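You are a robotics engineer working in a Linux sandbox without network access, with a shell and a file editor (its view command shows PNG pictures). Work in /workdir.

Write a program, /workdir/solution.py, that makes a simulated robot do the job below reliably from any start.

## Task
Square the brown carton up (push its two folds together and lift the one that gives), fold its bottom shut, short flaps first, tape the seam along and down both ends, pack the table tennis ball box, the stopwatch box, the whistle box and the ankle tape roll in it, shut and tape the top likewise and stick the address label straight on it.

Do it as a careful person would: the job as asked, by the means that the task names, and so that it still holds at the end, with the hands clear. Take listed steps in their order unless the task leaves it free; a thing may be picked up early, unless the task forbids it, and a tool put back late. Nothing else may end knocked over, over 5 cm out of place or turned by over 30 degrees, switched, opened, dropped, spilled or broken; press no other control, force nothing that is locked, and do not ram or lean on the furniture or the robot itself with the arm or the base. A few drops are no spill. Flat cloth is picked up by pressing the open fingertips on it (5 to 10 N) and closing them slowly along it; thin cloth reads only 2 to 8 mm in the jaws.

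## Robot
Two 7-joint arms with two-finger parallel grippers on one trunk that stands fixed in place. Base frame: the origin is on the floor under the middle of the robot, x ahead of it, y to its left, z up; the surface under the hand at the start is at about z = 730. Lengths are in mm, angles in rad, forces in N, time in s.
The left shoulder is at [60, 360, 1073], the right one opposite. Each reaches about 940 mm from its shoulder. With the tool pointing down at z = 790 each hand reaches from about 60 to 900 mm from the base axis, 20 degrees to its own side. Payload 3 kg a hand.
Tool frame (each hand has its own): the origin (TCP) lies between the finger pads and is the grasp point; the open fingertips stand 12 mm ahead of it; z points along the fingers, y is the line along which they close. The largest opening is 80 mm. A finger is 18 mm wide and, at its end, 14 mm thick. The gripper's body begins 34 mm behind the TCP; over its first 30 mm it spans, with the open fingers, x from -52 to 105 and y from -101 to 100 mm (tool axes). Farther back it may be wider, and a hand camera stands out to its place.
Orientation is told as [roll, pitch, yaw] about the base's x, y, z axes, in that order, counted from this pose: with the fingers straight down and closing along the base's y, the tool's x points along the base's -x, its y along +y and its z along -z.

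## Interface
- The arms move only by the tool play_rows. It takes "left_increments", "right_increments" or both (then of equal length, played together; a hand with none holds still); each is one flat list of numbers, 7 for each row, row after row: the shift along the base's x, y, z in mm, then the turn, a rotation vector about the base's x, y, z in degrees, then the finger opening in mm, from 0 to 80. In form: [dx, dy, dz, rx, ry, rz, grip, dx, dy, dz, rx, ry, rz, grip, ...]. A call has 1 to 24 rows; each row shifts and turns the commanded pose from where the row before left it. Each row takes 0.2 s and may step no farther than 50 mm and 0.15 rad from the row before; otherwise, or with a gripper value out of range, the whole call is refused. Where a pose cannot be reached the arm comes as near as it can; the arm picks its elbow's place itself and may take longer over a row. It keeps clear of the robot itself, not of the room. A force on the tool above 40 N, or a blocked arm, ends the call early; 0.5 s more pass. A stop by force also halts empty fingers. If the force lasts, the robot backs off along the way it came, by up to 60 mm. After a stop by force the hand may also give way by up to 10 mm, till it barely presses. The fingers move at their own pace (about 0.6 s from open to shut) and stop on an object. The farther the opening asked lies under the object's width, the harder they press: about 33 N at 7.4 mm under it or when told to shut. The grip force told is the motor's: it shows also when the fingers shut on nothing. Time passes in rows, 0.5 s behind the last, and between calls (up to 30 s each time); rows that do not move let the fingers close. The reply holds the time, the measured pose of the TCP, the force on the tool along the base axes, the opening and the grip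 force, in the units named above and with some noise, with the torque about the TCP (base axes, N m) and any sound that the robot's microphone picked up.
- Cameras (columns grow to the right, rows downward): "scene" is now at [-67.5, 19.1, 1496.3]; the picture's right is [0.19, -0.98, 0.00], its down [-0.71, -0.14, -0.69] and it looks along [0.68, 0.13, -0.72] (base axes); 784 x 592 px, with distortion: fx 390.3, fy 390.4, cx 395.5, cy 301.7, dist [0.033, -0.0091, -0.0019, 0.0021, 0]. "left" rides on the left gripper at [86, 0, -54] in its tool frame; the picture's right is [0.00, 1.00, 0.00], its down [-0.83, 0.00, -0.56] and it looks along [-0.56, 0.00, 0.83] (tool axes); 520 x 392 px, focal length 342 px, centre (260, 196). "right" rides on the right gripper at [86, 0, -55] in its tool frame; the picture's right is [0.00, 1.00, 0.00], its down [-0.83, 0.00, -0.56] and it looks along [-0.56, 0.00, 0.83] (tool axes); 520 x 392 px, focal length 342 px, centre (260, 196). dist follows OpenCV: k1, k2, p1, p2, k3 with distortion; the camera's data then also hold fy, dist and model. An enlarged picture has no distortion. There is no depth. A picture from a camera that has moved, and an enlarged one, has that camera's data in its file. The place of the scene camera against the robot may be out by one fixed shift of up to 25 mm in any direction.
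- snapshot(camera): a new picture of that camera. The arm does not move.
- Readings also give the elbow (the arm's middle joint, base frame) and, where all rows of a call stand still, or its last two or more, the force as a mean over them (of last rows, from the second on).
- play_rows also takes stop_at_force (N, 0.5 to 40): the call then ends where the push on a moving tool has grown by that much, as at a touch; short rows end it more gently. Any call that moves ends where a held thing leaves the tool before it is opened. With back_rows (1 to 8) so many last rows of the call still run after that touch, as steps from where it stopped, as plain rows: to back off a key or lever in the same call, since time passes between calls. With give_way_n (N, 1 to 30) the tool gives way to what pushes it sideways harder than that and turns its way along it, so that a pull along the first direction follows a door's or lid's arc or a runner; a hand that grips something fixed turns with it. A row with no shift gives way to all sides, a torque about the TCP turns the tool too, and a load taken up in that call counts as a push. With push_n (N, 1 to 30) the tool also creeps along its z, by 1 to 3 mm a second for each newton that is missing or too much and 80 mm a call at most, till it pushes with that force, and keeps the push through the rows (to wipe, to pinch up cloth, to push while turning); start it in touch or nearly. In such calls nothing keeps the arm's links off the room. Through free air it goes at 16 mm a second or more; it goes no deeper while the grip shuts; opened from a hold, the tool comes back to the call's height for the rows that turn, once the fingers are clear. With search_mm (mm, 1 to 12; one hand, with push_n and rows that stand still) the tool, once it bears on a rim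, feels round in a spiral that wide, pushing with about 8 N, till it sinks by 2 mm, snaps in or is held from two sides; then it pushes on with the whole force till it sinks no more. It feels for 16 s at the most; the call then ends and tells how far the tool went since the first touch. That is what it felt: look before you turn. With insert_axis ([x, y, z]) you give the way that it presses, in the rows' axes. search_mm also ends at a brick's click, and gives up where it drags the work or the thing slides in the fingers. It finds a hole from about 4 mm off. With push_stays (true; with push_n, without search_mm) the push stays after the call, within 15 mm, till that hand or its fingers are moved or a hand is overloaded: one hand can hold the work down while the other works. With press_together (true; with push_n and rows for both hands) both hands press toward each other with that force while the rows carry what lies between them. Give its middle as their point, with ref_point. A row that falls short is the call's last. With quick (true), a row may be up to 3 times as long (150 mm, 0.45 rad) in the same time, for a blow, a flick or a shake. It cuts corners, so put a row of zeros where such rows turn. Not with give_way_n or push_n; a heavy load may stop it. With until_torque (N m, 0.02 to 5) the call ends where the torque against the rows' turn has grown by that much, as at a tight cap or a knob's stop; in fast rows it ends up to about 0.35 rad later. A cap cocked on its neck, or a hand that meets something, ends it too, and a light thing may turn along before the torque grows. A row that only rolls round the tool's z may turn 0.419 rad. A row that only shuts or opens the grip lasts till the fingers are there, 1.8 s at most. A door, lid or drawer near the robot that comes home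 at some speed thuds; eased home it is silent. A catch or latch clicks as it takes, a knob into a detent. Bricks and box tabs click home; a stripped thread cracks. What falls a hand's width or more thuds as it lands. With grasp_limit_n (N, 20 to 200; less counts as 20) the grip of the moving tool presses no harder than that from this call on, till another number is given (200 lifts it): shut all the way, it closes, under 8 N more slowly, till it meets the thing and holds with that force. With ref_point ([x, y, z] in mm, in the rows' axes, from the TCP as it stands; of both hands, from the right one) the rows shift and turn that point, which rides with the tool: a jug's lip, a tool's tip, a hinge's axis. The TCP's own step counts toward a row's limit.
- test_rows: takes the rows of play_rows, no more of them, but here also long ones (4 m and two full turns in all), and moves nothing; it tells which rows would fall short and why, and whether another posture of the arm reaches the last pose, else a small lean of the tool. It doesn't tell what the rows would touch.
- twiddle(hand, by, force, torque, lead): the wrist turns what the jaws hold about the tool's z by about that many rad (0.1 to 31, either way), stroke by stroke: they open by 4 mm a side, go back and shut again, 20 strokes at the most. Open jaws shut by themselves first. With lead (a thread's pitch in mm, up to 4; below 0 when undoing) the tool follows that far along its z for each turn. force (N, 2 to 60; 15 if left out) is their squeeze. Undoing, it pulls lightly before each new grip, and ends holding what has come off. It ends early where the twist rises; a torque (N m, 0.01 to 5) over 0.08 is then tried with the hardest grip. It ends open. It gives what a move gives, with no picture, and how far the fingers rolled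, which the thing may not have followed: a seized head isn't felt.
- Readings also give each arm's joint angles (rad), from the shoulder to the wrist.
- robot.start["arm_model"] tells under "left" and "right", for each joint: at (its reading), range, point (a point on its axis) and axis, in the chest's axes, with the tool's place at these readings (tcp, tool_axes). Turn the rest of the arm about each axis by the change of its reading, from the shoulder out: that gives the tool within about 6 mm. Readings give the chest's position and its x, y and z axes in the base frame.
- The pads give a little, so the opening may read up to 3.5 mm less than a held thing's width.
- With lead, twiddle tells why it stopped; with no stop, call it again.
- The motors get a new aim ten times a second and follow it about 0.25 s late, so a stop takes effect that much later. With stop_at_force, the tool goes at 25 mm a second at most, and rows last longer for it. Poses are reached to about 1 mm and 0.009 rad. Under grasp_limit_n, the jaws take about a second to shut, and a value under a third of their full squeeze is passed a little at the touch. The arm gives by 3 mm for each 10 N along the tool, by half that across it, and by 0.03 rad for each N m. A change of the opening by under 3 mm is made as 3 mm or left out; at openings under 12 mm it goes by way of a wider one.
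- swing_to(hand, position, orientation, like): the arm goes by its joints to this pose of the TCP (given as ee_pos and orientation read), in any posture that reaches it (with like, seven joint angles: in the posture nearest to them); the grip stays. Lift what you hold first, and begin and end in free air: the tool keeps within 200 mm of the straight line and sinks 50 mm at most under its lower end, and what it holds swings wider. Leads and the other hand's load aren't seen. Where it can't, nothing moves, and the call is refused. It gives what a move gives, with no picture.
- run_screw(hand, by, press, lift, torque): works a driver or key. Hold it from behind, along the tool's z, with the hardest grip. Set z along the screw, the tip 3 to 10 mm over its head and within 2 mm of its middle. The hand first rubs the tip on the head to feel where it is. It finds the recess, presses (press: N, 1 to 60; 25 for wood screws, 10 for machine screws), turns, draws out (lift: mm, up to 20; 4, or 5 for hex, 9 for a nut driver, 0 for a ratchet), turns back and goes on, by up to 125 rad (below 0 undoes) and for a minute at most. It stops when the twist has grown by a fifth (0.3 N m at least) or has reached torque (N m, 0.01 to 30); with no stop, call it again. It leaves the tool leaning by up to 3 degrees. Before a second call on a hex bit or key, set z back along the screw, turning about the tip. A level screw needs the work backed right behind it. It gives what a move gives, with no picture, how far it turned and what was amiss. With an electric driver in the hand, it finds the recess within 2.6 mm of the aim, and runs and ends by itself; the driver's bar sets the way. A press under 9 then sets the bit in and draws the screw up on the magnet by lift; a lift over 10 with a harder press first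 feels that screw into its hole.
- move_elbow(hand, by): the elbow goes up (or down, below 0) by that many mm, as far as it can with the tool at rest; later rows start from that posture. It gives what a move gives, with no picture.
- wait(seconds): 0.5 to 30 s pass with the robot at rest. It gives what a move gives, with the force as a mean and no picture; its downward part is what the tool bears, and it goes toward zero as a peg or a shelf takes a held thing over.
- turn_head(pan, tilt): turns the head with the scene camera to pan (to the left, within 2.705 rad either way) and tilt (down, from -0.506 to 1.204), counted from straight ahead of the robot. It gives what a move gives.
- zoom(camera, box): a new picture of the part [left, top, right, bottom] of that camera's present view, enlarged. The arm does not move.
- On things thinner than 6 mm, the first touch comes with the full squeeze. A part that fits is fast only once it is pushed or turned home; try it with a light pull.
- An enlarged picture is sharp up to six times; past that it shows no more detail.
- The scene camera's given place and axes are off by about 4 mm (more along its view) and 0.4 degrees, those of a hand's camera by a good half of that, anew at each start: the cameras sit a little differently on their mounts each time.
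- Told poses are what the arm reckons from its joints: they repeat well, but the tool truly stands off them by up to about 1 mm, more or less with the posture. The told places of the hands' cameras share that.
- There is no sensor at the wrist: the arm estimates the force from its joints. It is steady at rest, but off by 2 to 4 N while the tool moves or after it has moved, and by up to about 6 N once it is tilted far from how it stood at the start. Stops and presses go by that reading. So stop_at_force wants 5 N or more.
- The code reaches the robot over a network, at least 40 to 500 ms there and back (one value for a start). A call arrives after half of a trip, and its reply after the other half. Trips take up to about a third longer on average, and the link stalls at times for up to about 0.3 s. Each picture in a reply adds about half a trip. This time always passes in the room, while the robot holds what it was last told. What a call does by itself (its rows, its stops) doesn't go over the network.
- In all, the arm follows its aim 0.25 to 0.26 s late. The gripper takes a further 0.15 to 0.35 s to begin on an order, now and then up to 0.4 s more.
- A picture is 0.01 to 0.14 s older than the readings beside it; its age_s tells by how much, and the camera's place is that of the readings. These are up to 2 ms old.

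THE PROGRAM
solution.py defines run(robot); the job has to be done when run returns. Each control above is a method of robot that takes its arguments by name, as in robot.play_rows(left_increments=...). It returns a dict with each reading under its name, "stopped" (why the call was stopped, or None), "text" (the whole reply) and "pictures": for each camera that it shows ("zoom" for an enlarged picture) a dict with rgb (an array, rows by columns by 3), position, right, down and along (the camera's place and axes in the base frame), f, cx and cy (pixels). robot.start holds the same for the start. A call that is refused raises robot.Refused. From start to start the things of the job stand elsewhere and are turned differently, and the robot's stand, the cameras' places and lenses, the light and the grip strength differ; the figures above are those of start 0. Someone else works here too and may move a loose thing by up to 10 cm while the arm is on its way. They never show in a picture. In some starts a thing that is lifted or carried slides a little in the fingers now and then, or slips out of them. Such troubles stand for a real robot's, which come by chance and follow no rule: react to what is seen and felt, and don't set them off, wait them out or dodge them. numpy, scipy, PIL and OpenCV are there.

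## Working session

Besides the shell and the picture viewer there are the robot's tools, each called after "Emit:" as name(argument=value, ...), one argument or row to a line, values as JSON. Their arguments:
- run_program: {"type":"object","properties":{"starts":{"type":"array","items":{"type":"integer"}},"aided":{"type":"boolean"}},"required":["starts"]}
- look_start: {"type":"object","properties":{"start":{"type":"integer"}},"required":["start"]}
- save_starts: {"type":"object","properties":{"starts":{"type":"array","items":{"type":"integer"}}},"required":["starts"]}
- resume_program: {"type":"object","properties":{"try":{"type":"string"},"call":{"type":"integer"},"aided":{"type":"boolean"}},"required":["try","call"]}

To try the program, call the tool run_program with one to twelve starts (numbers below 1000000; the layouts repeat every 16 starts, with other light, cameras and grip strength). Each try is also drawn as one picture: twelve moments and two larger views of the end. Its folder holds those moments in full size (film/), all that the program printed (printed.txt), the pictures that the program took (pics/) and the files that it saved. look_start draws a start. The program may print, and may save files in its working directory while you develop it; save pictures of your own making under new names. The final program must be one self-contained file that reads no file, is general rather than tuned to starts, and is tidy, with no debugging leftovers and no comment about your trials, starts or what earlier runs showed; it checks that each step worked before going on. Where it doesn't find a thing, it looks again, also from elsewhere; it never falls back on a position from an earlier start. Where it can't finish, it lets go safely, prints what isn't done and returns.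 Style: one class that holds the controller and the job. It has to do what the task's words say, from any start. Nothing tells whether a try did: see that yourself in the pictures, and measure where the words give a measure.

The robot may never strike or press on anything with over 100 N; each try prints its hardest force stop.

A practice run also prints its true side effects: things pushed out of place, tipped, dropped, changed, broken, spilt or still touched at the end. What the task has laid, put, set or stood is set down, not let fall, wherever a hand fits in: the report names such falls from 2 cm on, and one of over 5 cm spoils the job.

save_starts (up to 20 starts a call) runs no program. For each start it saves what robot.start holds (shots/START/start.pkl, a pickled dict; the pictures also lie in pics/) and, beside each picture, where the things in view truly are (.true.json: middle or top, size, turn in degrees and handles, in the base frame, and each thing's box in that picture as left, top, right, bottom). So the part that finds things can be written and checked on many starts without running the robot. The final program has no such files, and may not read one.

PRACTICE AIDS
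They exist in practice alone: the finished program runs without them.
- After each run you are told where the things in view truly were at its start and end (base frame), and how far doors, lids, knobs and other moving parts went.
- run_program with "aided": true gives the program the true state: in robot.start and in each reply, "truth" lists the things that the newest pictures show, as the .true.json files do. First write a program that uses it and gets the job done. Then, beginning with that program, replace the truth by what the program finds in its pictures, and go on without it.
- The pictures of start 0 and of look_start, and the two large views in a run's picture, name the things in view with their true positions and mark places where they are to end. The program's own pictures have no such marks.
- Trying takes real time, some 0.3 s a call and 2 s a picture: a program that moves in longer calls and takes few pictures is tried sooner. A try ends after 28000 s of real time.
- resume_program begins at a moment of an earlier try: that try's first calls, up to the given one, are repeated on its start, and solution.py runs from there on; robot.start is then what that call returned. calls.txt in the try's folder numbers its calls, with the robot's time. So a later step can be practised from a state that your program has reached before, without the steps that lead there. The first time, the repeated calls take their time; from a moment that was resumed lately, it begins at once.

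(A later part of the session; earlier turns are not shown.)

Emit:
run_program(
  starts=[116,117,118,119,120,121,122,123,124,125],
)

```text
start 116: the program ran to its end; ended at 871 s after 455 calls; force stops 0; side effects: none; picture: runs/080_start116/film.png
truly, at the start (base frame, mm): brown carton middle [410.0, 133.0, 732.0], turned -94.0 degrees; table tennis ball box middle [324.0, 408.0, 761.0], turned 85.0 degrees; brown carton inside top [365.0, 136.0, 813.0], turned -94.0 degrees; stopwatch box middle [408.0, 445.0, 755.0], turned 85.0 degrees; whistle box middle [393.0, 336.0, 754.0], turned 85.0 degrees; ankle tape roll middle [469.0, 359.0, 759.0], turned 85.0 degrees; address label middle [589.0, 260.0, 805.0], turned -70.0 degrees; brown carton left top flap middle [499.0, 158.0, 738.0], turned to 0.0 degrees (shut 90.0, open 0.0); brown carton front top flap middle [501.0, 127.0, 732.0], turned to 0.0 degrees (shut 90.0, open 0.0); label feeder middle [613.0, 269.0, 767.0], turned -70.0 degrees; brown carton back top flap middle [491.0, -32.0, 741.0], turned to 0.0 degrees (shut 90.0, open 0.0); carton leaflet middle [831.0, 91.0, 863.0], turned -85.0 degrees; brown carton left wall middle [412.0, 163.0, 738.0], turned to 2.0 degrees (shut 90.0, open 0.0); brown carton back wall middle [400.0, -27.0, 741.0], turned to 178.0 degrees (shut 90.0, open 0.0); gear board middle [399.0, 401.0, 735.0], turned 85.0 degrees; brown carton left bottom flap middle [324.0, 168.0, 738.0], turned to 0.0 degrees (shut 90.0, open 0.0)
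truly, at the end (base frame, mm): brown carton middle [509.0, 44.0, 782.0], turned 27.0 degrees; table tennis ball box middle [469.0, -70.0, 758.0], turned 117.0 degrees; address label middle [530.0, 4.0, 835.0], turned -62.0 degrees; red tape gun middle [472.0, -337.0, 769.0], turned 5.0 degrees; tape gun board middle [478.0, -342.0, 735.0], turned -86.0 degrees; gear board middle [399.0, 401.0, 735.0], turned 85.0 degrees; label feeder middle [613.0, 269.0, 767.0], turned -70.0 degrees; brown carton left top flap middle [484.0, -61.0, 829.0], turned to 90.0 degrees (shut 90.0, open 0.0); brown carton back top flap middle [566.0, -65.0, 833.0], turned to 90.2 degrees (shut 90.0, open 0.0); blue plug middle [563.0, 454.0, 737.0], turned 90.0 degrees; brown carton left wall middle [448.0, -80.0, 782.0], turned to 90.0 degrees (shut 90.0, open 0.0); blue plug middle [563.0, 486.0, 737.0], turned 90.0 degrees; brown carton back wall middle [585.0, -101.0, 782.0], turned to 90.0 degrees (shut 90.0, open 0.0); yellow plug middle [563.0, 514.0, 737.0], turned 90.0 degrees; brown carton front top flap middle [528.0, 8.0, 833.0], turned to 90.3 degrees (shut 90.0, open 0.0); yellow plug middle [563.0, 546.0, 737.0], turned 90.0 degrees
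truly, parts that move: brown carton left top flap turns from 90 (shut) to 0 (open) degrees: 0 at the start, -1.5 to 117.5 on the way, 90 at the end; brown carton front top flap turns from 90 (shut) to 0 (open) degrees: 0 at the start, -2.5 to 90.3 on the way, 90.3 at the end; brown carton back top flap turns from 90 (shut) to 0 (open) degrees: 0 at the start, -9.7 to 90.3 on the way, 90.2 at the end; brown carton left wall turns from 90 (shut) to 0 (open) degrees: 2 at the start, 2 to 135 on the way, 90 at the end; brown carton back wall turns from 90 (shut) to 0 (open) degrees: 178 at the start, 45 to 178 on the way, 90 at the end; brown carton left bottom flap turns from 90 (shut) to 0 (open) degrees: 0 at the start, 0 to 122.1 on the way, 89.7 at the end; brown carton front bottom flap turns from 90 (shut) to 0 (open) degrees: 0 at the start, -0.4 to 90.3 on the way, 90 at the end; brown carton back bottom flap turns from 90 (shut) to 0 (open) degrees: 0 at the start, -4.7 to 90.3 on the way, 90 at the end
The carton is packed, taped and labelled.

start 117: the program ran to its end; ended at 843 s after 399 calls; force stops 0; side effects: none; picture: runs/080_start117/film.png
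truly, at the start (base frame, mm): brown carton middle [608.0, 5.0, 732.0], turned -90.0 degrees; table tennis ball box middle [633.0, 260.0, 761.0], turned -90.0 degrees; brown carton inside top [563.0, 5.0, 813.0], turned -90.0 degrees; stopwatch box middle [553.0, 215.0, 755.0], turned -90.0 degrees; whistle box middle [558.0, 325.0, 754.0], turned -90.0 degrees; ankle tape roll middle [484.0, 295.0, 759.0], turned -90.0 degrees; address label middle [747.0, 245.0, 805.0], turned -90.0 degrees; brown carton front bottom flap middle [517.0, 5.0, 732.0], turned to 0.0 degrees (shut 90.0, open 0.0); brown carton back bottom flap middle [517.0, -155.0, 741.0], turned to 0.0 degrees (shut 90.0, open 0.0); brown carton left bottom flap middle [521.0, 35.0, 738.0], turned to 0.0 degrees (shut 90.0, open 0.0); brown carton right bottom flap middle [521.0, -185.0, 735.0], turned to -0.0 degrees (shut 90.0, open 0.0); brown carton back wall middle [608.0, -155.0, 741.0], turned to 178.0 degrees (shut 90.0, open 0.0); brown carton left wall middle [608.0, 35.0, 738.0], turned to 2.0 degrees (shut 90.0, open 0.0); gear board middle [558.0, 260.0, 735.0], turned -90.0 degrees; brown carton left top flap middle [695.0, 35.0, 738.0], turned to 0.0 degrees (shut 90.0, open 0.0); brown carton front top flap middle [699.0, 5.0, 732.0], turned to 0.0 degrees (shut 90.0, open 0.0)
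truly, at the end (base frame, mm): brown carton middle [552.0, 25.0, 782.0], turned 22.0 degrees; table tennis ball box middle [503.0, -85.0, 758.0], turned -66.0 degrees; address label middle [562.0, -18.0, 835.0], turned -68.0 degrees; brown carton left top flap middle [517.0, -78.0, 829.0], turned to 90.0 degrees (shut 90.0, open 0.0); red tape gun middle [612.0, -385.0, 769.0], turned 1.0 degrees; gear board middle [558.0, 260.0, 735.0], turned -90.0 degrees; brown carton back top flap middle [598.0, -89.0, 833.0], turned to 90.2 degrees (shut 90.0, open 0.0); brown carton left wall middle [479.0, -93.0, 782.0], turned to 90.1 degrees (shut 90.0, open 0.0); tape gun board middle [618.0, -390.0, 735.0], turned -90.0 degrees; brown carton back wall middle [613.0, -127.0, 782.0], turned to 89.9 degrees (shut 90.0, open 0.0); brown carton front top flap middle [568.0, -13.0, 833.0], turned to 90.2 degrees (shut 90.0, open 0.0); brown carton left bottom flap middle [517.0, -78.0, 735.0], turned to 89.7 degrees (shut 90.0, open 0.0); brown carton right top flap middle [649.0, -24.0, 829.0], turned to 90.0 degrees (shut 90.0, open 0.0); blue plug middle [713.0, 404.0, 737.0], turned 90.0 degrees; blue plug middle [713.0, 436.0, 737.0], turned 90.0 degrees
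truly, parts that move: brown carton front bottom flap turns from 90 (shut) to 0 (open) degrees: 0 at the start, -1 to 90.3 on the way, 90 at the end; brown carton back bottom flap turns from 90 (shut) to 0 (open) degrees: 0 at the start, -4.4 to 90.3 on the way, 90 at the end; brown carton left bottom flap turns from 90 (shut) to 0 (open) degrees: 0 at the start, 0 to 122 on the way, 89.7 at the end; brown carton right bottom flap turns from 90 (shut) to 0 (open) degrees: -0 at the start, -0 to 122.9 on the way, 89.7 at the end; brown carton back wall turns from 90 (shut) to 0 (open) degrees: 178 at the start, 45 to 178 on the way, 89.9 at the end; brown carton left wall turns from 90 (shut) to 0 (open) degrees: 2 at the start, 2 to 135 on the way, 90.1 at the end; brown carton left top flap turns from 90 (shut) to 0 (open) degrees: 0 at the start, -1.5 to 116.7 on the way, 90 at the end; brown carton front top flap turns from 90 (shut) to 0 (open) degrees: 0 at the start, -2.3 to 90.3 on the way, 90.2 at the end
The carton is packed, taped and labelled.

start 118: the program ran to its end; ended at 869 s after 457 calls; force stops 0; side effects: none; picture: runs/080_start118/film.png
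truly, at the start (base frame, mm): brown carton middle [555.0, 57.0, 732.0], turned -71.0 degrees; table tennis ball box middle [626.0, 345.0, 761.0], turned -99.0 degrees; brown carton inside top [512.0, 43.0, 813.0], turned -71.0 degrees; stopwatch box middle [541.0, 313.0, 755.0], turned -99.0 degrees; whistle box middle [562.0, 420.0, 754.0], turned -99.0 degrees; ankle tape roll middle [485.0, 402.0, 759.0], turned -99.0 degrees; address label middle [759.0, 338.0, 805.0], turned -110.0 degrees; brown carton back bottom flap middle [521.0, -124.0, 741.0], turned to 0.0 degrees (shut 90.0, open 0.0); brown carton front bottom flap middle [468.0, 27.0, 732.0], turned to 0.0 degrees (shut 90.0, open 0.0); brown carton left bottom flap middle [462.0, 57.0, 738.0], turned to 0.0 degrees (shut 90.0, open 0.0); brown carton back wall middle [607.0, -93.0, 741.0], turned to 178.0 degrees (shut 90.0, open 0.0); brown carton left wall middle [545.0, 86.0, 738.0], turned to 2.0 degrees (shut 90.0, open 0.0); brown carton back top flap middle [694.0, -63.0, 741.0], turned to 0.0 degrees (shut 90.0, open 0.0); brown carton left top flap middle [627.0, 115.0, 738.0], turned to 0.0 degrees (shut 90.0, open 0.0); brown carton front top flap middle [641.0, 88.0, 732.0], turned to 0.0 degrees (shut 90.0, open 0.0); gear board middle [552.0, 356.0, 735.0], turned -99.0 degrees
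truly, at the end (base frame, mm): brown carton middle [550.0, 48.0, 782.0], turned 21.0 degrees; table tennis ball box middle [512.0, -48.0, 758.0], turned -74.0 degrees; address label middle [566.0, 5.0, 836.0], turned -69.0 degrees; gear board middle [552.0, 356.0, 735.0], turned -99.0 degrees; red tape gun middle [618.0, -327.0, 769.0], turned 7.0 degrees; brown carton left top flap middle [513.0, -54.0, 829.0], turned to 90.0 degrees (shut 90.0, open 0.0); tape gun board middle [622.0, -332.0, 735.0], turned -84.0 degrees; brown carton back top flap middle [594.0, -66.0, 833.0], turned to 90.2 degrees (shut 90.0, open 0.0); brown carton left wall middle [475.0, -68.0, 782.0], turned to 90.0 degrees (shut 90.0, open 0.0); brown carton back wall middle [608.0, -104.0, 782.0], turned to 90.0 degrees (shut 90.0, open 0.0); brown carton front top flap middle [564.0, 11.0, 833.0], turned to 90.3 degrees (shut 90.0, open 0.0)
truly, parts that move: brown carton back bottom flap turns from 90 (shut) to 0 (open) degrees: 0 at the start, -4.3 to 90.3 on the way, 90 at the end; brown carton front bottom flap turns from 90 (shut) to 0 (open) degrees: 0 at the start, -0.8 to 90.3 on the way, 90 at the end; brown carton left bottom flap turns from 90 (shut) to 0 (open) degrees: 0 at the start, 0 to 123.3 on the way, 89.7 at the end; brown carton back wall turns from 90 (shut) to 0 (open) degrees: 178 at the start, 45 to 178 on the way, 90 at the end; brown carton left wall turns from 90 (shut) to 0 (open) degrees: 2 at the start, 2 to 135 on the way, 90 at the end; brown carton back top flap turns from 90 (shut) to 0 (open) degrees: 0 at the start, -10.2 to 90.3 on the way, 90.2 at the end; brown carton left top flap turns from 90 (shut) to 0 (open) degrees: 0 at the start, -1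 to 116.2 on the way, 90 at the end; brown carton front top flap turns from 90 (shut) to 0 (open) degrees: 0 at the start, -3.1 to 90.3 on the way, 90.3 at the end
Could not pack the stopwatch box: stopped in row 6 (left hand): the held thing left the tool; the commanded pose is now the measured one
Could not pack the whistle box: stopped in row 12 (left hand): the held thing left the tool; the commanded pose is now the measured one
The carton is packed, taped and labelled.

start 119: the program ran to its end; ended at 908 s after 432 calls; force stops 0; side effects: none; picture: runs/080_start119/film.png
truly, at the start (base frame, mm): brown carton middle [535.0, 53.0, 732.0], turned -80.0 degrees; table tennis ball box middle [518.0, 293.0, 761.0], turned -95.0 degrees; brown carton inside top [491.0, 45.0, 813.0], turned -80.0 degrees; stopwatch box middle [435.0, 256.0, 755.0], turned -95.0 degrees; whistle box middle [449.0, 365.0, 754.0], turned -95.0 degrees; ankle tape roll middle [373.0, 342.0, 759.0], turned -95.0 degrees; address label middle [671.0, 261.0, 805.0], turned -90.0 degrees; brown carton back top flap middle [652.0, -88.0, 741.0], turned to 0.0 degrees (shut 90.0, open 0.0); brown carton back wall middle [562.0, -104.0, 741.0], turned to 178.0 degrees (shut 90.0, open 0.0); gear board middle [444.0, 300.0, 735.0], turned -95.0 degrees; carton leaflet middle [882.0, -57.0, 863.0], turned -81.0 degrees; brown carton back bottom flap middle [472.0, -120.0, 741.0], turned to 0.0 degrees (shut 90.0, open 0.0); brown carton front top flap middle [625.0, 69.0, 732.0], turned to 0.0 degrees (shut 90.0, open 0.0); red tape gun middle [511.0, -328.0, 769.0], turned 2.0 degrees; brown carton left top flap middle [616.0, 98.0, 738.0], turned to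 0.0 degrees (shut 90.0, open 0.0); blue plug middle [613.0, 454.0, 737.0], turned 90.0 degrees
truly, at the end (base frame, mm): brown carton middle [551.0, 50.0, 782.0], turned 22.0 degrees; address label middle [566.0, 8.0, 835.0], turned -68.0 degrees; red tape gun middle [512.0, -329.0, 769.0], turned 2.0 degrees; gear board middle [443.0, 300.0, 735.0], turned -95.0 degrees; tape gun board middle [517.0, -333.0, 735.0], turned -88.0 degrees; brown carton left top flap middle [515.0, -52.0, 829.0], turned to 90.0 degrees (shut 90.0, open 0.0); brown carton back top flap middle [596.0, -64.0, 833.0], turned to 90.2 degrees (shut 90.0, open 0.0); brown carton left wall middle [477.0, -67.0, 782.0], turned to 90.1 degrees (shut 90.0, open 0.0); blue plug middle [613.0, 454.0, 737.0], turned 90.0 degrees; brown carton back wall middle [611.0, -102.0, 782.0], turned to 89.9 degrees (shut 90.0, open 0.0); label feeder middle [697.0, 261.0, 767.0], turned -90.0 degrees; blue plug middle [613.0, 486.0, 737.0], turned 90.0 degrees; brown carton front top flap middle [566.0, 13.0, 833.0], turned to 90.3 degrees (shut 90.0, open 0.0); yellow plug middle [613.0, 514.0, 737.0], turned 90.0 degrees; yellow plug middle [613.0, 546.0, 737.0], turned 90.0 degrees; brown carton left bottom flap middle [515.0, -52.0, 735.0], turned to 89.7 degrees (shut 90.0, open 0.0)
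truly, parts that move: brown carton back top flap turns from 90 (shut) to 0 (open) degrees: 0 at the start, -9.8 to 90.3 on the way, 90.2 at the end; brown carton back wall turns from 90 (shut) to 0 (open) degrees: 178 at the start, 45 to 178 on the way, 89.9 at the end; brown carton back bottom flap turns from 90 (shut) to 0 (open) degrees: 0 at the start, -4.6 to 90.3 on the way, 90 at the end; brown carton front top flap turns from 90 (shut) to 0 (open) degrees: 0 at the start, -2.8 to 90.3 on the way, 90.3 at the end; brown carton left top flap turns from 90 (shut) to 0 (open) degrees: 0 at the start, -1.5 to 116.8 on the way, 90 at the end; brown carton left wall turns from 90 (shut) to 0 (open) degrees: 2 at the start, 2 to 135 on the way, 90.1 at the end; brown carton right bottom flap turns from 90 (shut) to 0 (open) degrees: -0 at the start, -0 to 122.6 on the way, 89.7 at the end; brown carton left bottom flap turns from 90 (shut) to 0 (open) degrees: 0 at the start, 0 to 122.2 on the way, 89.7 at the end
The carton is packed, taped and labelled.

start 120: the program ran to its end; ended at 864 s after 433 calls; force stops 0; side effects: none; picture: runs/080_start120/film.png
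truly, at the start (base frame, mm): brown carton middle [594.0, -109.0, 732.0], turned -2.0 degrees; table tennis ball box middle [643.0, 270.0, 761.0], turned -83.0 degrees; brown carton inside top [593.0, -154.0, 813.0], turned -2.0 degrees; stopwatch box middle [569.0, 215.0, 755.0], turned -83.0 degrees; whistle box middle [561.0, 325.0, 754.0], turned -83.0 degrees; ankle tape roll middle [491.0, 286.0, 759.0], turned -83.0 degrees; address label middle [747.0, 201.0, 805.0], turned -92.0 degrees; brown carton left bottom flap middle [562.0, -196.0, 738.0], turned to 0.0 degrees (shut 90.0, open 0.0); brown carton left wall middle [564.0, -108.0, 738.0], turned to 2.0 degrees (shut 90.0, open 0.0); brown carton front bottom flap middle [592.0, -200.0, 732.0], turned to 0.0 degrees (shut 90.0, open 0.0); gear board middle [569.0, 261.0, 735.0], turned -83.0 degrees; brown carton left top flap middle [567.0, -21.0, 738.0], turned to 0.0 degrees (shut 90.0, open 0.0); brown carton front top flap middle [597.0, -18.0, 732.0], turned to 0.0 degrees (shut 90.0, open 0.0); red tape gun middle [620.0, -398.0, 769.0], turned 2.0 degrees; blue plug middle [713.0, 404.0, 737.0], turned 90.0 degrees; blue plug middle [713.0, 436.0, 737.0], turned 90.0 degrees
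truly, at the end (base frame, mm): brown carton middle [552.0, 17.0, 782.0], turned 22.0 degrees; address label middle [563.0, -28.0, 835.0], turned -68.0 degrees; brown carton left top flap middle [515.0, -86.0, 829.0], turned to 90.0 degrees (shut 90.0, open 0.0); brown carton back top flap middle [596.0, -98.0, 833.0], turned to 90.2 degrees (shut 90.0, open 0.0); gear board middle [569.0, 261.0, 735.0], turned -83.0 degrees; red tape gun middle [621.0, -397.0, 769.0], turned 2.0 degrees; brown carton left wall middle [478.0, -100.0, 782.0], turned to 90.2 degrees (shut 90.0, open 0.0); brown carton back wall middle [611.0, -136.0, 782.0], turned to 89.8 degrees (shut 90.0, open 0.0); tape gun board middle [627.0, -403.0, 735.0], turned -88.0 degrees; brown carton front top flap middle [567.0, -21.0, 833.0], turned to 90.2 degrees (shut 90.0, open 0.0); brown carton left bottom flap middle [515.0, -86.0, 735.0], turned to 89.7 degrees (shut 90.0, open 0.0); brown carton right top flap middle [648.0, -33.0, 829.0], turned to 90.0 degrees (shut 90.0, open 0.0); blue plug middle [713.0, 404.0, 737.0], turned 90.0 degrees; blue plug middle [713.0, 436.0, 737.0], turned 90.0 degrees
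truly, parts that move: brown carton left bottom flap turns from 90 (shut) to 0 (open) degrees: 0 at the start, 0 to 123.8 on the way, 89.7 at the end; brown carton left wall turns from 90 (shut) to 0 (open) degrees: 2 at the start, 2 to 135 on the way, 90.2 at the end; brown carton front bottom flap turns from 90 (shut) to 0 (open) degrees: 0 at the start, -1 to 90.3 on the way, 90 at the end; brown carton left top flap turns from 90 (shut) to 0 (open) degrees: 0 at the start, -1.3 to 116.8 on the way, 90 at the end; brown carton front top flap turns from 90 (shut) to 0 (open) degrees: 0 at the start, -2.7 to 90.3 on the way, 90.2 at the end; brown carton back bottom flap turns from 90 (shut) to 0 (open) degrees: 0 at the start, -4.6 to 90.3 on the way, 90 at the end; brown carton back wall turns from 90 (shut) to 0 (open) degrees: 178 at the start, 45 to 178 on the way, 89.8 at the end; brown carton back top flap turns from 90 (shut) to 0 (open) degrees: 0 at the start, -10.4 to 90.3 on the way, 90.2 at the end
The carton is packed, taped and labelled.

start 121: the program ran to its end; ended at 939 s after 426 calls; force stops 0; side effects: none; picture: runs/080_start121/film.png
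truly, at the start (base frame, mm): brown carton middle [555.0, -15.0, 732.0], turned -71.0 degrees; table tennis ball box middle [618.0, 254.0, 761.0], turned -91.0 degrees; brown carton inside top [513.0, -30.0, 813.0], turned -71.0 degrees; stopwatch box middle [537.0, 211.0, 755.0], turned -91.0 degrees; whistle box middle [544.0, 320.0, 754.0], turned -91.0 degrees; ankle tape roll middle [470.0, 292.0, 759.0], turned -91.0 degrees; address label middle [716.0, 197.0, 805.0], turned -89.0 degrees; brown carton back wall middle [608.0, -166.0, 741.0], turned to 178.0 degrees (shut 90.0, open 0.0); brown carton back bottom flap middle [522.0, -196.0, 741.0], turned to 0.0 degrees (shut 90.0, open 0.0); brown carton back top flap middle [694.0, -136.0, 741.0], turned to 0.0 degrees (shut 90.0, open 0.0); brown carton left wall middle [545.0, 13.0, 738.0], turned to 2.0 degrees (shut 90.0, open 0.0); brown carton front bottom flap middle [469.0, -45.0, 732.0], turned to 0.0 degrees (shut 90.0, open 0.0); gear board middle [543.0, 256.0, 735.0], turned -91.0 degrees; brown carton front top flap middle [641.0, 15.0, 732.0], turned to 0.0 degrees (shut 90.0, open 0.0); brown carton left bottom flap middle [463.0, -16.0, 738.0], turned to 0.0 degrees (shut 90.0, open 0.0); brown carton left top flap middle [628.0, 42.0, 738.0], turned to 0.0 degrees (shut 90.0, open 0.0)
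truly, at the end (base frame, mm): brown carton middle [551.0, 26.0, 782.0], turned 21.0 degrees; table tennis ball box middle [507.0, -82.0, 758.0], turned -63.0 degrees; address label middle [565.0, -15.0, 835.0], turned -70.0 degrees; brown carton left top flap middle [514.0, -76.0, 829.0], turned to 90.0 degrees (shut 90.0, open 0.0); gear board middle [543.0, 256.0, 735.0], turned -91.0 degrees; brown carton back top flap middle [595.0, -89.0, 833.0], turned to 90.2 degrees (shut 90.0, open 0.0); red tape gun middle [625.0, -405.0, 769.0], turned -3.0 degrees; brown carton left wall middle [476.0, -91.0, 782.0], turned to 90.0 degrees (shut 90.0, open 0.0); brown carton back wall middle [610.0, -127.0, 782.0], turned to 90.0 degrees (shut 90.0, open 0.0); tape gun board middle [628.0, -411.0, 735.0], turned -94.0 degrees; brown carton front top flap middle [566.0, -12.0, 833.0], turned to 90.2 degrees (shut 90.0, open 0.0); brown carton left bottom flap middle [514.0, -76.0, 735.0], turned to 89.7 degrees (shut 90.0, open 0.0); brown carton right top flap middle [647.0, -25.0, 829.0], turned to 90.0 degrees (shut 90.0, open 0.0); blue plug middle [713.0, 404.0, 737.0], turned 90.0 degrees; blue plug middle [713.0, 436.0, 737.0], turned 90.0 degrees
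truly, parts that move: brown carton back wall turns from 90 (shut) to 0 (open) degrees: 178 at the start, 45 to 178 on the way, 90 at the end; brown carton back bottom flap turns from 90 (shut) to 0 (open) degrees: 0 at the start, -4.4 to 90.3 on the way, 90 at the end; brown carton back top flap turns from 90 (shut) to 0 (open) degrees: 0 at the start, -10 to 90.3 on the way, 90.2 at the end; brown carton left wall turns from 90 (shut) to 0 (open) degrees: 2 at the start, 2 to 135 on the way, 90 at the end; brown carton front bottom flap turns from 90 (shut) to 0 (open) degrees: 0 at the start, -1 to 90.3 on the way, 90 at the end; brown carton front top flap turns from 90 (shut) to 0 (open) degrees: 0 at the start, -2.7 to 90.3 on the way, 90.2 at the end; brown carton left bottom flap turns from 90 (shut) to 0 (open) degrees: 0 at the start, 0 to 121.6 on the way, 89.7 at the end; brown carton left top flap turns from 90 (shut) to 0 (open) degrees: 0 at the start, -1.5 to 116.8 on the way, 90 at the end
The carton is packed, taped and labelled.

start 122: the program ran to its end; ended at 805 s after 413 calls; force stops 0; side effects: none; picture: runs/080_start122/film.png
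truly, at the start (base frame, mm): brown carton middle [700.0, 93.0, 732.0], turned -103.0 degrees; table tennis ball box middle [608.0, 467.0, 761.0], turned -4.0 degrees; brown carton inside top [657.0, 102.0, 813.0], turned -103.0 degrees; stopwatch box middle [648.0, 384.0, 755.0], turned -4.0 degrees; whistle box middle [538.0, 397.0, 754.0], turned -4.0 degrees; ankle tape roll middle [563.0, 321.0, 759.0], turned -4.0 degrees; address label middle [797.0, 303.0, 805.0], turned -68.0 degrees; gear board middle [603.0, 392.0, 735.0], turned -4.0 degrees; brown carton back wall middle [665.0, -63.0, 741.0], turned to 178.0 degrees (shut 90.0, open 0.0); brown carton back bottom flap middle [576.0, -43.0, 741.0], turned to 0.0 degrees (shut 90.0, open 0.0); brown carton back top flap middle [754.0, -83.0, 741.0], turned to 0.0 degrees (shut 90.0, open 0.0); brown carton right bottom flap middle [573.0, -74.0, 735.0], turned to -0.0 degrees (shut 90.0, open 0.0); brown carton left wall middle [707.0, 122.0, 738.0], turned to 2.0 degrees (shut 90.0, open 0.0); brown carton front bottom flap middle [611.0, 113.0, 732.0], turned to 0.0 degrees (shut 90.0, open 0.0); brown carton left bottom flap middle [621.0, 141.0, 738.0], turned to 0.0 degrees (shut 90.0, open 0.0); brown carton front top flap middle [789.0, 73.0, 732.0], turned to 0.0 degrees (shut 90.0, open 0.0)
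truly, at the end (base frame, mm): brown carton middle [551.0, 50.0, 782.0], turned 21.0 degrees; address label middle [563.0, 8.0, 835.0], turned -70.0 degrees; brown carton left top flap middle [513.0, -52.0, 829.0], turned to 90.0 degrees (shut 90.0, open 0.0); gear board middle [603.0, 392.0, 735.0], turned -4.0 degrees; brown carton back top flap middle [594.0, -65.0, 833.0], turned to 90.2 degrees (shut 90.0, open 0.0); red tape gun middle [664.0, -377.0, 769.0], turned 10.0 degrees; brown carton left wall middle [475.0, -66.0, 782.0], turned to 90.1 degrees (shut 90.0, open 0.0); brown carton back wall middle [608.0, -103.0, 782.0], turned to 89.9 degrees (shut 90.0, open 0.0); tape gun board middle [669.0, -383.0, 735.0], turned -81.0 degrees; brown carton front top flap middle [565.0, 12.0, 833.0], turned to 90.2 degrees (shut 90.0, open 0.0); brown carton left bottom flap middle [513.0, -52.0, 735.0], turned to 89.7 degrees (shut 90.0, open 0.0)
truly, parts that move: brown carton back wall turns from 90 (shut) to 0 (open) degrees: 178 at the start, 45 to 178 on the way, 89.9 at the end; brown carton back bottom flap turns from 90 (shut) to 0 (open) degrees: 0 at the start, -5.5 to 90.3 on the way, 90 at the end; brown carton back top flap turns from 90 (shut) to 0 (open) degrees: 0 at the start, -10.3 to 90.3 on the way, 90.2 at the end; brown carton right bottom flap turns from 90 (shut) to 0 (open) degrees: -0 at the start, -0 to 122.7 on the way, 89.7 at the end; brown carton left wall turns from 90 (shut) to 0 (open) degrees: 2 at the start, 2 to 135 on the way, 90.1 at the end; brown carton front bottom flap turns from 90 (shut) to 0 (open) degrees: 0 at the start, -1 to 90.3 on the way, 90 at the end; brown carton left bottom flap turns from 90 (shut)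 to 0 (open) degrees: 0 at the start, 0 to 122.1 on the way, 89.7 at the end; brown carton front top flap turns from 90 (shut) to 0 (open) degrees: 0 at the start, -2.9 to 90.3 on the way, 90.2 at the end
Could not pack the whistle box: stopped in row 10 (left hand): the held thing left the tool; the commanded pose is now the measured one
The carton is packed, taped and labelled.

start 123: the program ran to its end; ended at 796 s after 414 calls; force stops 0; side effects: none; picture: runs/080_start123/film.png
truly, at the start (base frame, mm): brown carton middle [574.0, 45.0, 732.0], turned -83.0 degrees; table tennis ball box middle [566.0, 303.0, 761.0], turned -91.0 degrees; brown carton inside top [529.0, 40.0, 813.0], turned -83.0 degrees; stopwatch box middle [486.0, 258.0, 755.0], turned -91.0 degrees; whistle box middle [492.0, 368.0, 754.0], turned -91.0 degrees; ankle tape roll middle [417.0, 339.0, 759.0], turned -91.0 degrees; address label middle [699.0, 309.0, 805.0], turned -107.0 degrees; brown carton back wall middle [594.0, -113.0, 741.0], turned to 178.0 degrees (shut 90.0, open 0.0); brown carton back bottom flap middle [503.0, -125.0, 741.0], turned to 0.0 degrees (shut 90.0, open 0.0); brown carton back top flap middle [685.0, -102.0, 741.0], turned to 0.0 degrees (shut 90.0, open 0.0); brown carton right bottom flap middle [511.0, -154.0, 735.0], turned to -0.0 degrees (shut 90.0, open 0.0); gear board middle [491.0, 303.0, 735.0], turned -91.0 degrees; brown carton left wall middle [570.0, 75.0, 738.0], turned to 2.0 degrees (shut 90.0, open 0.0); brown carton front bottom flap middle [483.0, 34.0, 732.0], turned to 0.0 degrees (shut 90.0, open 0.0); brown carton front top flap middle [664.0, 57.0, 732.0], turned to 0.0 degrees (shut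 90.0, open 0.0); brown carton left bottom flap middle [483.0, 64.0, 738.0], turned to 0.0 degrees (shut 90.0, open 0.0)
truly, at the end (base frame, mm): brown carton middle [549.0, 48.0, 782.0], turned 21.0 degrees; table tennis ball box middle [498.0, -60.0, 758.0], turned -71.0 degrees; address label middle [566.0, 5.0, 835.0], turned -68.0 degrees; red tape gun middle [551.0, -369.0, 769.0], turned 0.0 degrees; gear board middle [491.0, 303.0, 735.0], turned -90.0 degrees; tape gun board middle [555.0, -375.0, 735.0], turned -90.0 degrees; brown carton left top flap middle [512.0, -54.0, 829.0], turned to 90.0 degrees (shut 90.0, open 0.0); brown carton back top flap middle [593.0, -66.0, 833.0], turned to 90.2 degrees (shut 90.0, open 0.0); brown carton left wall middle [474.0, -69.0, 782.0], turned to 90.2 degrees (shut 90.0, open 0.0); brown carton back wall middle [608.0, -104.0, 782.0], turned to 89.8 degrees (shut 90.0, open 0.0); brown carton front top flap middle [564.0, 10.0, 833.0], turned to 90.2 degrees (shut 90.0, open 0.0); label feeder middle [724.0, 301.0, 767.0], turned -107.0 degrees; blue plug middle [663.0, 454.0, 737.0], turned 90.0 degrees; blue plug middle [663.0, 486.0, 737.0], turned 90.0 degrees; brown carton left bottom flap middle [512.0, -54.0, 735.0], turned to 89.7 degrees (shut 90.0, open 0.0); yellow plug middle [663.0, 514.0, 737.0], turned 90.0 degrees
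truly, parts that move: brown carton back wall turns from 90 (shut) to 0 (open) degrees: 178 at the start, 45 to 178 on the way, 89.8 at the end; brown carton back bottom flap turns from 90 (shut) to 0 (open) degrees: 0 at the start, -4.2 to 90.3 on the way, 90 at the end; brown carton back top flap turns from 90 (shut) to 0 (open) degrees: 0 at the start, -10.1 to 90.3 on the way, 90.2 at the end; brown carton right bottom flap turns from 90 (shut) to 0 (open) degrees: -0 at the start, -0 to 122.4 on the way, 89.7 at the end; brown carton left wall turns from 90 (shut) to 0 (open) degrees: 2 at the start, 2 to 135 on the way, 90.2 at the end; brown carton front bottom flap turns from 90 (shut) to 0 (open) degrees: 0 at the start, -0.1 to 90.3 on the way, 90 at the end; brown carton front top flap turns from 90 (shut) to 0 (open) degrees: 0 at the start, -2.6 to 90.3 on the way, 90.2 at the end; brown carton left bottom flap turns from 90 (shut) to 0 (open) degrees: 0 at the start, 0 to 123.5 on the way, 89.7 at the end
The carton is packed, taped and labelled.

start 124: the program ran to its end; ended at 910 s after 478 calls; force stops 0; side effects: none; picture: runs/080_start124/film.png
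truly, at the start (base frame, mm): brown carton middle [673.0, 5.0, 732.0], turned -99.0 degrees; table tennis ball box middle [733.0, 260.0, 761.0], turned -90.0 degrees; brown carton inside top [629.0, 12.0, 813.0], turned -99.0 degrees; stopwatch box middle [653.0, 215.0, 755.0], turned -90.0 degrees; whistle box middle [658.0, 325.0, 754.0], turned -90.0 degrees; ankle tape roll middle [584.0, 295.0, 759.0], turned -90.0 degrees; address label middle [842.0, 263.0, 805.0], turned -96.0 degrees; brown carton back wall middle [649.0, -153.0, 741.0], turned to 178.0 degrees (shut 90.0, open 0.0); brown carton back top flap middle [739.0, -167.0, 741.0], turned to 0.0 degrees (shut 90.0, open 0.0); gear board middle [658.0, 260.0, 735.0], turned -90.0 degrees; brown carton back bottom flap middle [559.0, -139.0, 741.0], turned to 0.0 degrees (shut 90.0, open 0.0); brown carton right bottom flap middle [558.0, -170.0, 735.0], turned to -0.0 degrees (shut 90.0, open 0.0); brown carton front top flap middle [763.0, -9.0, 732.0], turned to 0.0 degrees (shut 90.0, open 0.0); brown carton left wall middle [678.0, 35.0, 738.0], turned to 2.0 degrees (shut 90.0, open 0.0); brown carton left top flap middle [764.0, 22.0, 738.0], turned to 0.0 degrees (shut 90.0, open 0.0); brown carton front bottom flap middle [583.0, 19.0, 732.0], turned to 0.0 degrees (shut 90.0, open 0.0)
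truly, at the end (base frame, mm): brown carton middle [588.0, 38.0, 782.0], turned 15.0 degrees; address label middle [596.0, -8.0, 835.0], turned -76.0 degrees; brown carton left top flap middle [540.0, -60.0, 829.0], turned to 89.9 degrees (shut 90.0, open 0.0); brown carton back top flap middle [619.0, -81.0, 833.0], turned to 90.2 degrees (shut 90.0, open 0.0); brown carton left wall middle [501.0, -71.0, 782.0], turned to 90.2 degrees (shut 90.0, open 0.0); brown carton back wall middle [630.0, -120.0, 782.0], turned to 89.8 degrees (shut 90.0, open 0.0); gear board middle [658.0, 269.0, 735.0], turned -90.0 degrees; red tape gun middle [718.0, -382.0, 769.0], turned -6.0 degrees; brown carton front top flap middle [598.0, -1.0, 833.0], turned to 90.2 degrees (shut 90.0, open 0.0); tape gun board middle [724.0, -387.0, 735.0], turned -96.0 degrees; brown carton left bottom flap middle [540.0, -60.0, 735.0], turned to 89.7 degrees (shut 90.0, open 0.0); store door lever middle [99.0, 602.0, 1021.0], turned to -0.0 degrees (shut 0.0, open 40.0)
truly, parts that move: brown carton back wall turns from 90 (shut) to 0 (open) degrees: 178 at the start, 45 to 178 on the way, 89.8 at the end; brown carton back top flap turns from 90 (shut) to 0 (open) degrees: 0 at the start, -9.9 to 90.3 on the way, 90.2 at the end; brown carton back bottom flap turns from 90 (shut) to 0 (open) degrees: 0 at the start, -4.6 to 90.3 on the way, 90 at the end; brown carton right bottom flap turns from 90 (shut) to 0 (open) degrees: -0 at the start, -0 to 122.2 on the way, 89.7 at the end; brown carton front top flap turns from 90 (shut) to 0 (open) degrees: 0 at the start, -2.8 to 90.3 on the way, 90.2 at the end; brown carton left wall turns from 90 (shut) to 0 (open) degrees: 2 at the start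, 2 to 135 on the way, 90.2 at the end; brown carton left top flap turns from 90 (shut) to 0 (open) degrees: 0 at the start, -1 to 117.6 on the way, 89.9 at the end; brown carton front bottom flap turns from 90 (shut) to 0 (open) degrees: 0 at the start, -0.7 to 90.3 on the way, 90 at the end
Could not square the carton up: the fingers do not get down beside the folds
The carton is packed, taped and labelled.

start 125: the program ran to its end; ended at 822 s after 415 calls; force stops 0; side effects: none; picture: runs/080_start125/film.png
truly, at the start (base frame, mm): table tennis ball box middle [624.0, 233.0, 761.0], turned -86.0 degrees; brown carton inside top [532.0, -13.0, 813.0], turned -104.0 degrees; stopwatch box middle [547.0, 182.0, 755.0], turned -86.0 degrees; whistle box middle [544.0, 292.0, 754.0], turned -86.0 degrees; ankle tape roll middle [473.0, 257.0, 759.0], turned -86.0 degrees; address label middle [745.0, 231.0, 805.0], turned -104.0 degrees; gear board middle [549.0, 228.0, 735.0], turned -86.0 degrees; blue plug middle [713.0, 404.0, 737.0], turned 90.0 degrees; blue plug middle [713.0, 436.0, 737.0], turned 90.0 degrees; yellow plug middle [713.0, 464.0, 737.0], turned 90.0 degrees; label feeder middle [770.0, 224.0, 767.0], turned -104.0 degrees; brown carton back top flap middle [624.0, -201.0, 741.0], turned to 0.0 degrees (shut 90.0, open 0.0); yellow plug middle [713.0, 496.0, 737.0], turned 90.0 degrees; brown carton front top flap middle [664.0, -46.0, 732.0], turned to 0.0 degrees (shut 90.0, open 0.0); red plug middle [713.0, 524.0, 737.0], turned 90.0 degrees; brown carton left top flap middle [667.0, -16.0, 738.0], turned to 0.0 degrees (shut 90.0, open 0.0)
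truly, at the end (base frame, mm): brown carton middle [548.0, -15.0, 782.0], turned 21.0 degrees; table tennis ball box middle [497.0, -127.0, 758.0], turned -67.0 degrees; address label middle [563.0, -58.0, 835.0], turned -69.0 degrees; brown carton left top flap middle [511.0, -117.0, 829.0], turned to 90.0 degrees (shut 90.0, open 0.0); brown carton back top flap middle [592.0, -130.0, 833.0], turned to 90.2 degrees (shut 90.0, open 0.0); brown carton left wall middle [473.0, -132.0, 782.0], turned to 90.0 degrees (shut 90.0, open 0.0); red tape gun middle [611.0, -408.0, 769.0], turned -3.0 degrees; brown carton back wall middle [607.0, -168.0, 782.0], turned to 90.0 degrees (shut 90.0, open 0.0); gear board middle [549.0, 228.0, 735.0], turned -86.0 degrees; brown carton front top flap middle [562.0, -53.0, 833.0], turned to 90.3 degrees (shut 90.0, open 0.0); tape gun board middle [615.0, -413.0, 735.0], turned -94.0 degrees; brown carton right top flap middle [644.0, -66.0, 829.0], turned to 90.0 degrees (shut 90.0, open 0.0); blue plug middle [713.0, 404.0, 737.0], turned 90.0 degrees; blue plug middle [713.0, 436.0, 737.0], turned 90.0 degrees
truly, parts that move: brown carton back top flap turns from 90 (shut) to 0 (open) degrees: 0 at the start, -9.4 to 90.3 on the way, 90.2 at the end; brown carton front top flap turns from 90 (shut) to 0 (open) degrees: 0 at the start, -2.5 to 90.3 on the way, 90.3 at the end; brown carton left top flap turns from 90 (shut) to 0 (open) degrees: 0 at the start, -1.5 to 115.9 on the way, 90 at the end; brown carton back wall turns from 90 (shut) to 0 (open) degrees: 178 at the start, 45 to 178 on the way, 90 at the end; brown carton left wall turns from 90 (shut) to 0 (open) degrees: 2 at the start, 2 to 135 on the way,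 90 at the end; brown carton back bottom flap turns from 90 (shut) to 0 (open) degrees: 0 at the start, -4.5 to 90.3 on the way, 90 at the end; brown carton right bottom flap turns from 90 (shut) to 0 (open) degrees: -0 at the start, -0 to 122.2 on the way, 89.7 at the end; brown carton front bottom flap turns from 90 (shut) to 0 (open) degrees: 0 at the start, -0.6 to 90.3 on the way, 90 at the end
The carton is packed, taped and labelled.
```

```bash
cd /workdir && for d in runs/080_*; do echo "## $d"; cut -c1-140 $d/printed.txt | head -12; done
```

```text
## runs/080_start116
The carton is packed, taped and labelled.
## runs/080_start117
The carton is packed, taped and labelled.
## runs/080_start118
Could not pack the stopwatch box: stopped in row 6 (left hand): the held thing left the tool; the commanded pose is now the measured one
Could not pack the whistle box: stopped in row 12 (left hand): the held thing left the tool; the commanded pose is now the measured one
The carton is packed, taped and labelled.
## runs/080_start119
The carton is packed, taped and labelled.
## runs/080_start120
The carton is packed, taped and labelled.
## runs/080_start121
The carton is packed, taped and labelled.
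## runs/080_start122
Could not pack the whistle box: stopped in row 10 (left hand): the held thing left the tool; the commanded pose is now the measured one
The carton is packed, taped and labelled.
## runs/080_start123
The carton is packed, taped and labelled.
## runs/080_start124
Could not square the carton up: the fingers do not get down beside the folds
The carton is packed, taped and labelled.
## runs/080_start125
The carton is packed, taped and labelled.
```

```bash
cd /workdir && cat > chk.py <<'E'
import sys,glob,cv2,numpy as np
rows=[]
for d in sorted(glob.glob(f'runs/{sys.argv[1]}_*')):
    P=sorted(glob.glob(d+'/pics/*.png'),key=lambda f:int(f.split('/')[-1].split('_')[0]))
    L=[i for i,f in enumerate(P) if f.endswith('left.png') and '/000' not in f]
    Z=[i for i,f in enumerate(P) if f.endswith('zoom.png')]
    before=lambda i:max(z for z in Z if z<i)
    pick=[before(L[0]),L[0],L[-2],L[-1],Z[-2]]
    row=np.hstack([cv2.resize(cv2.imread(P[i]),(376,283),interpolation=cv2.INTER_AREA) for i in pick])
    cv2.putText(row,d[-3:],(4,18),0,.6,(0,255,255),2);rows.append(row)
for k in range(0,len(rows),5): cv2.imwrite(f'v/c{k//5}.png',np.vstack(rows[k:k+5]))
E
python3 chk.py 080
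```

```text
(no output)
```

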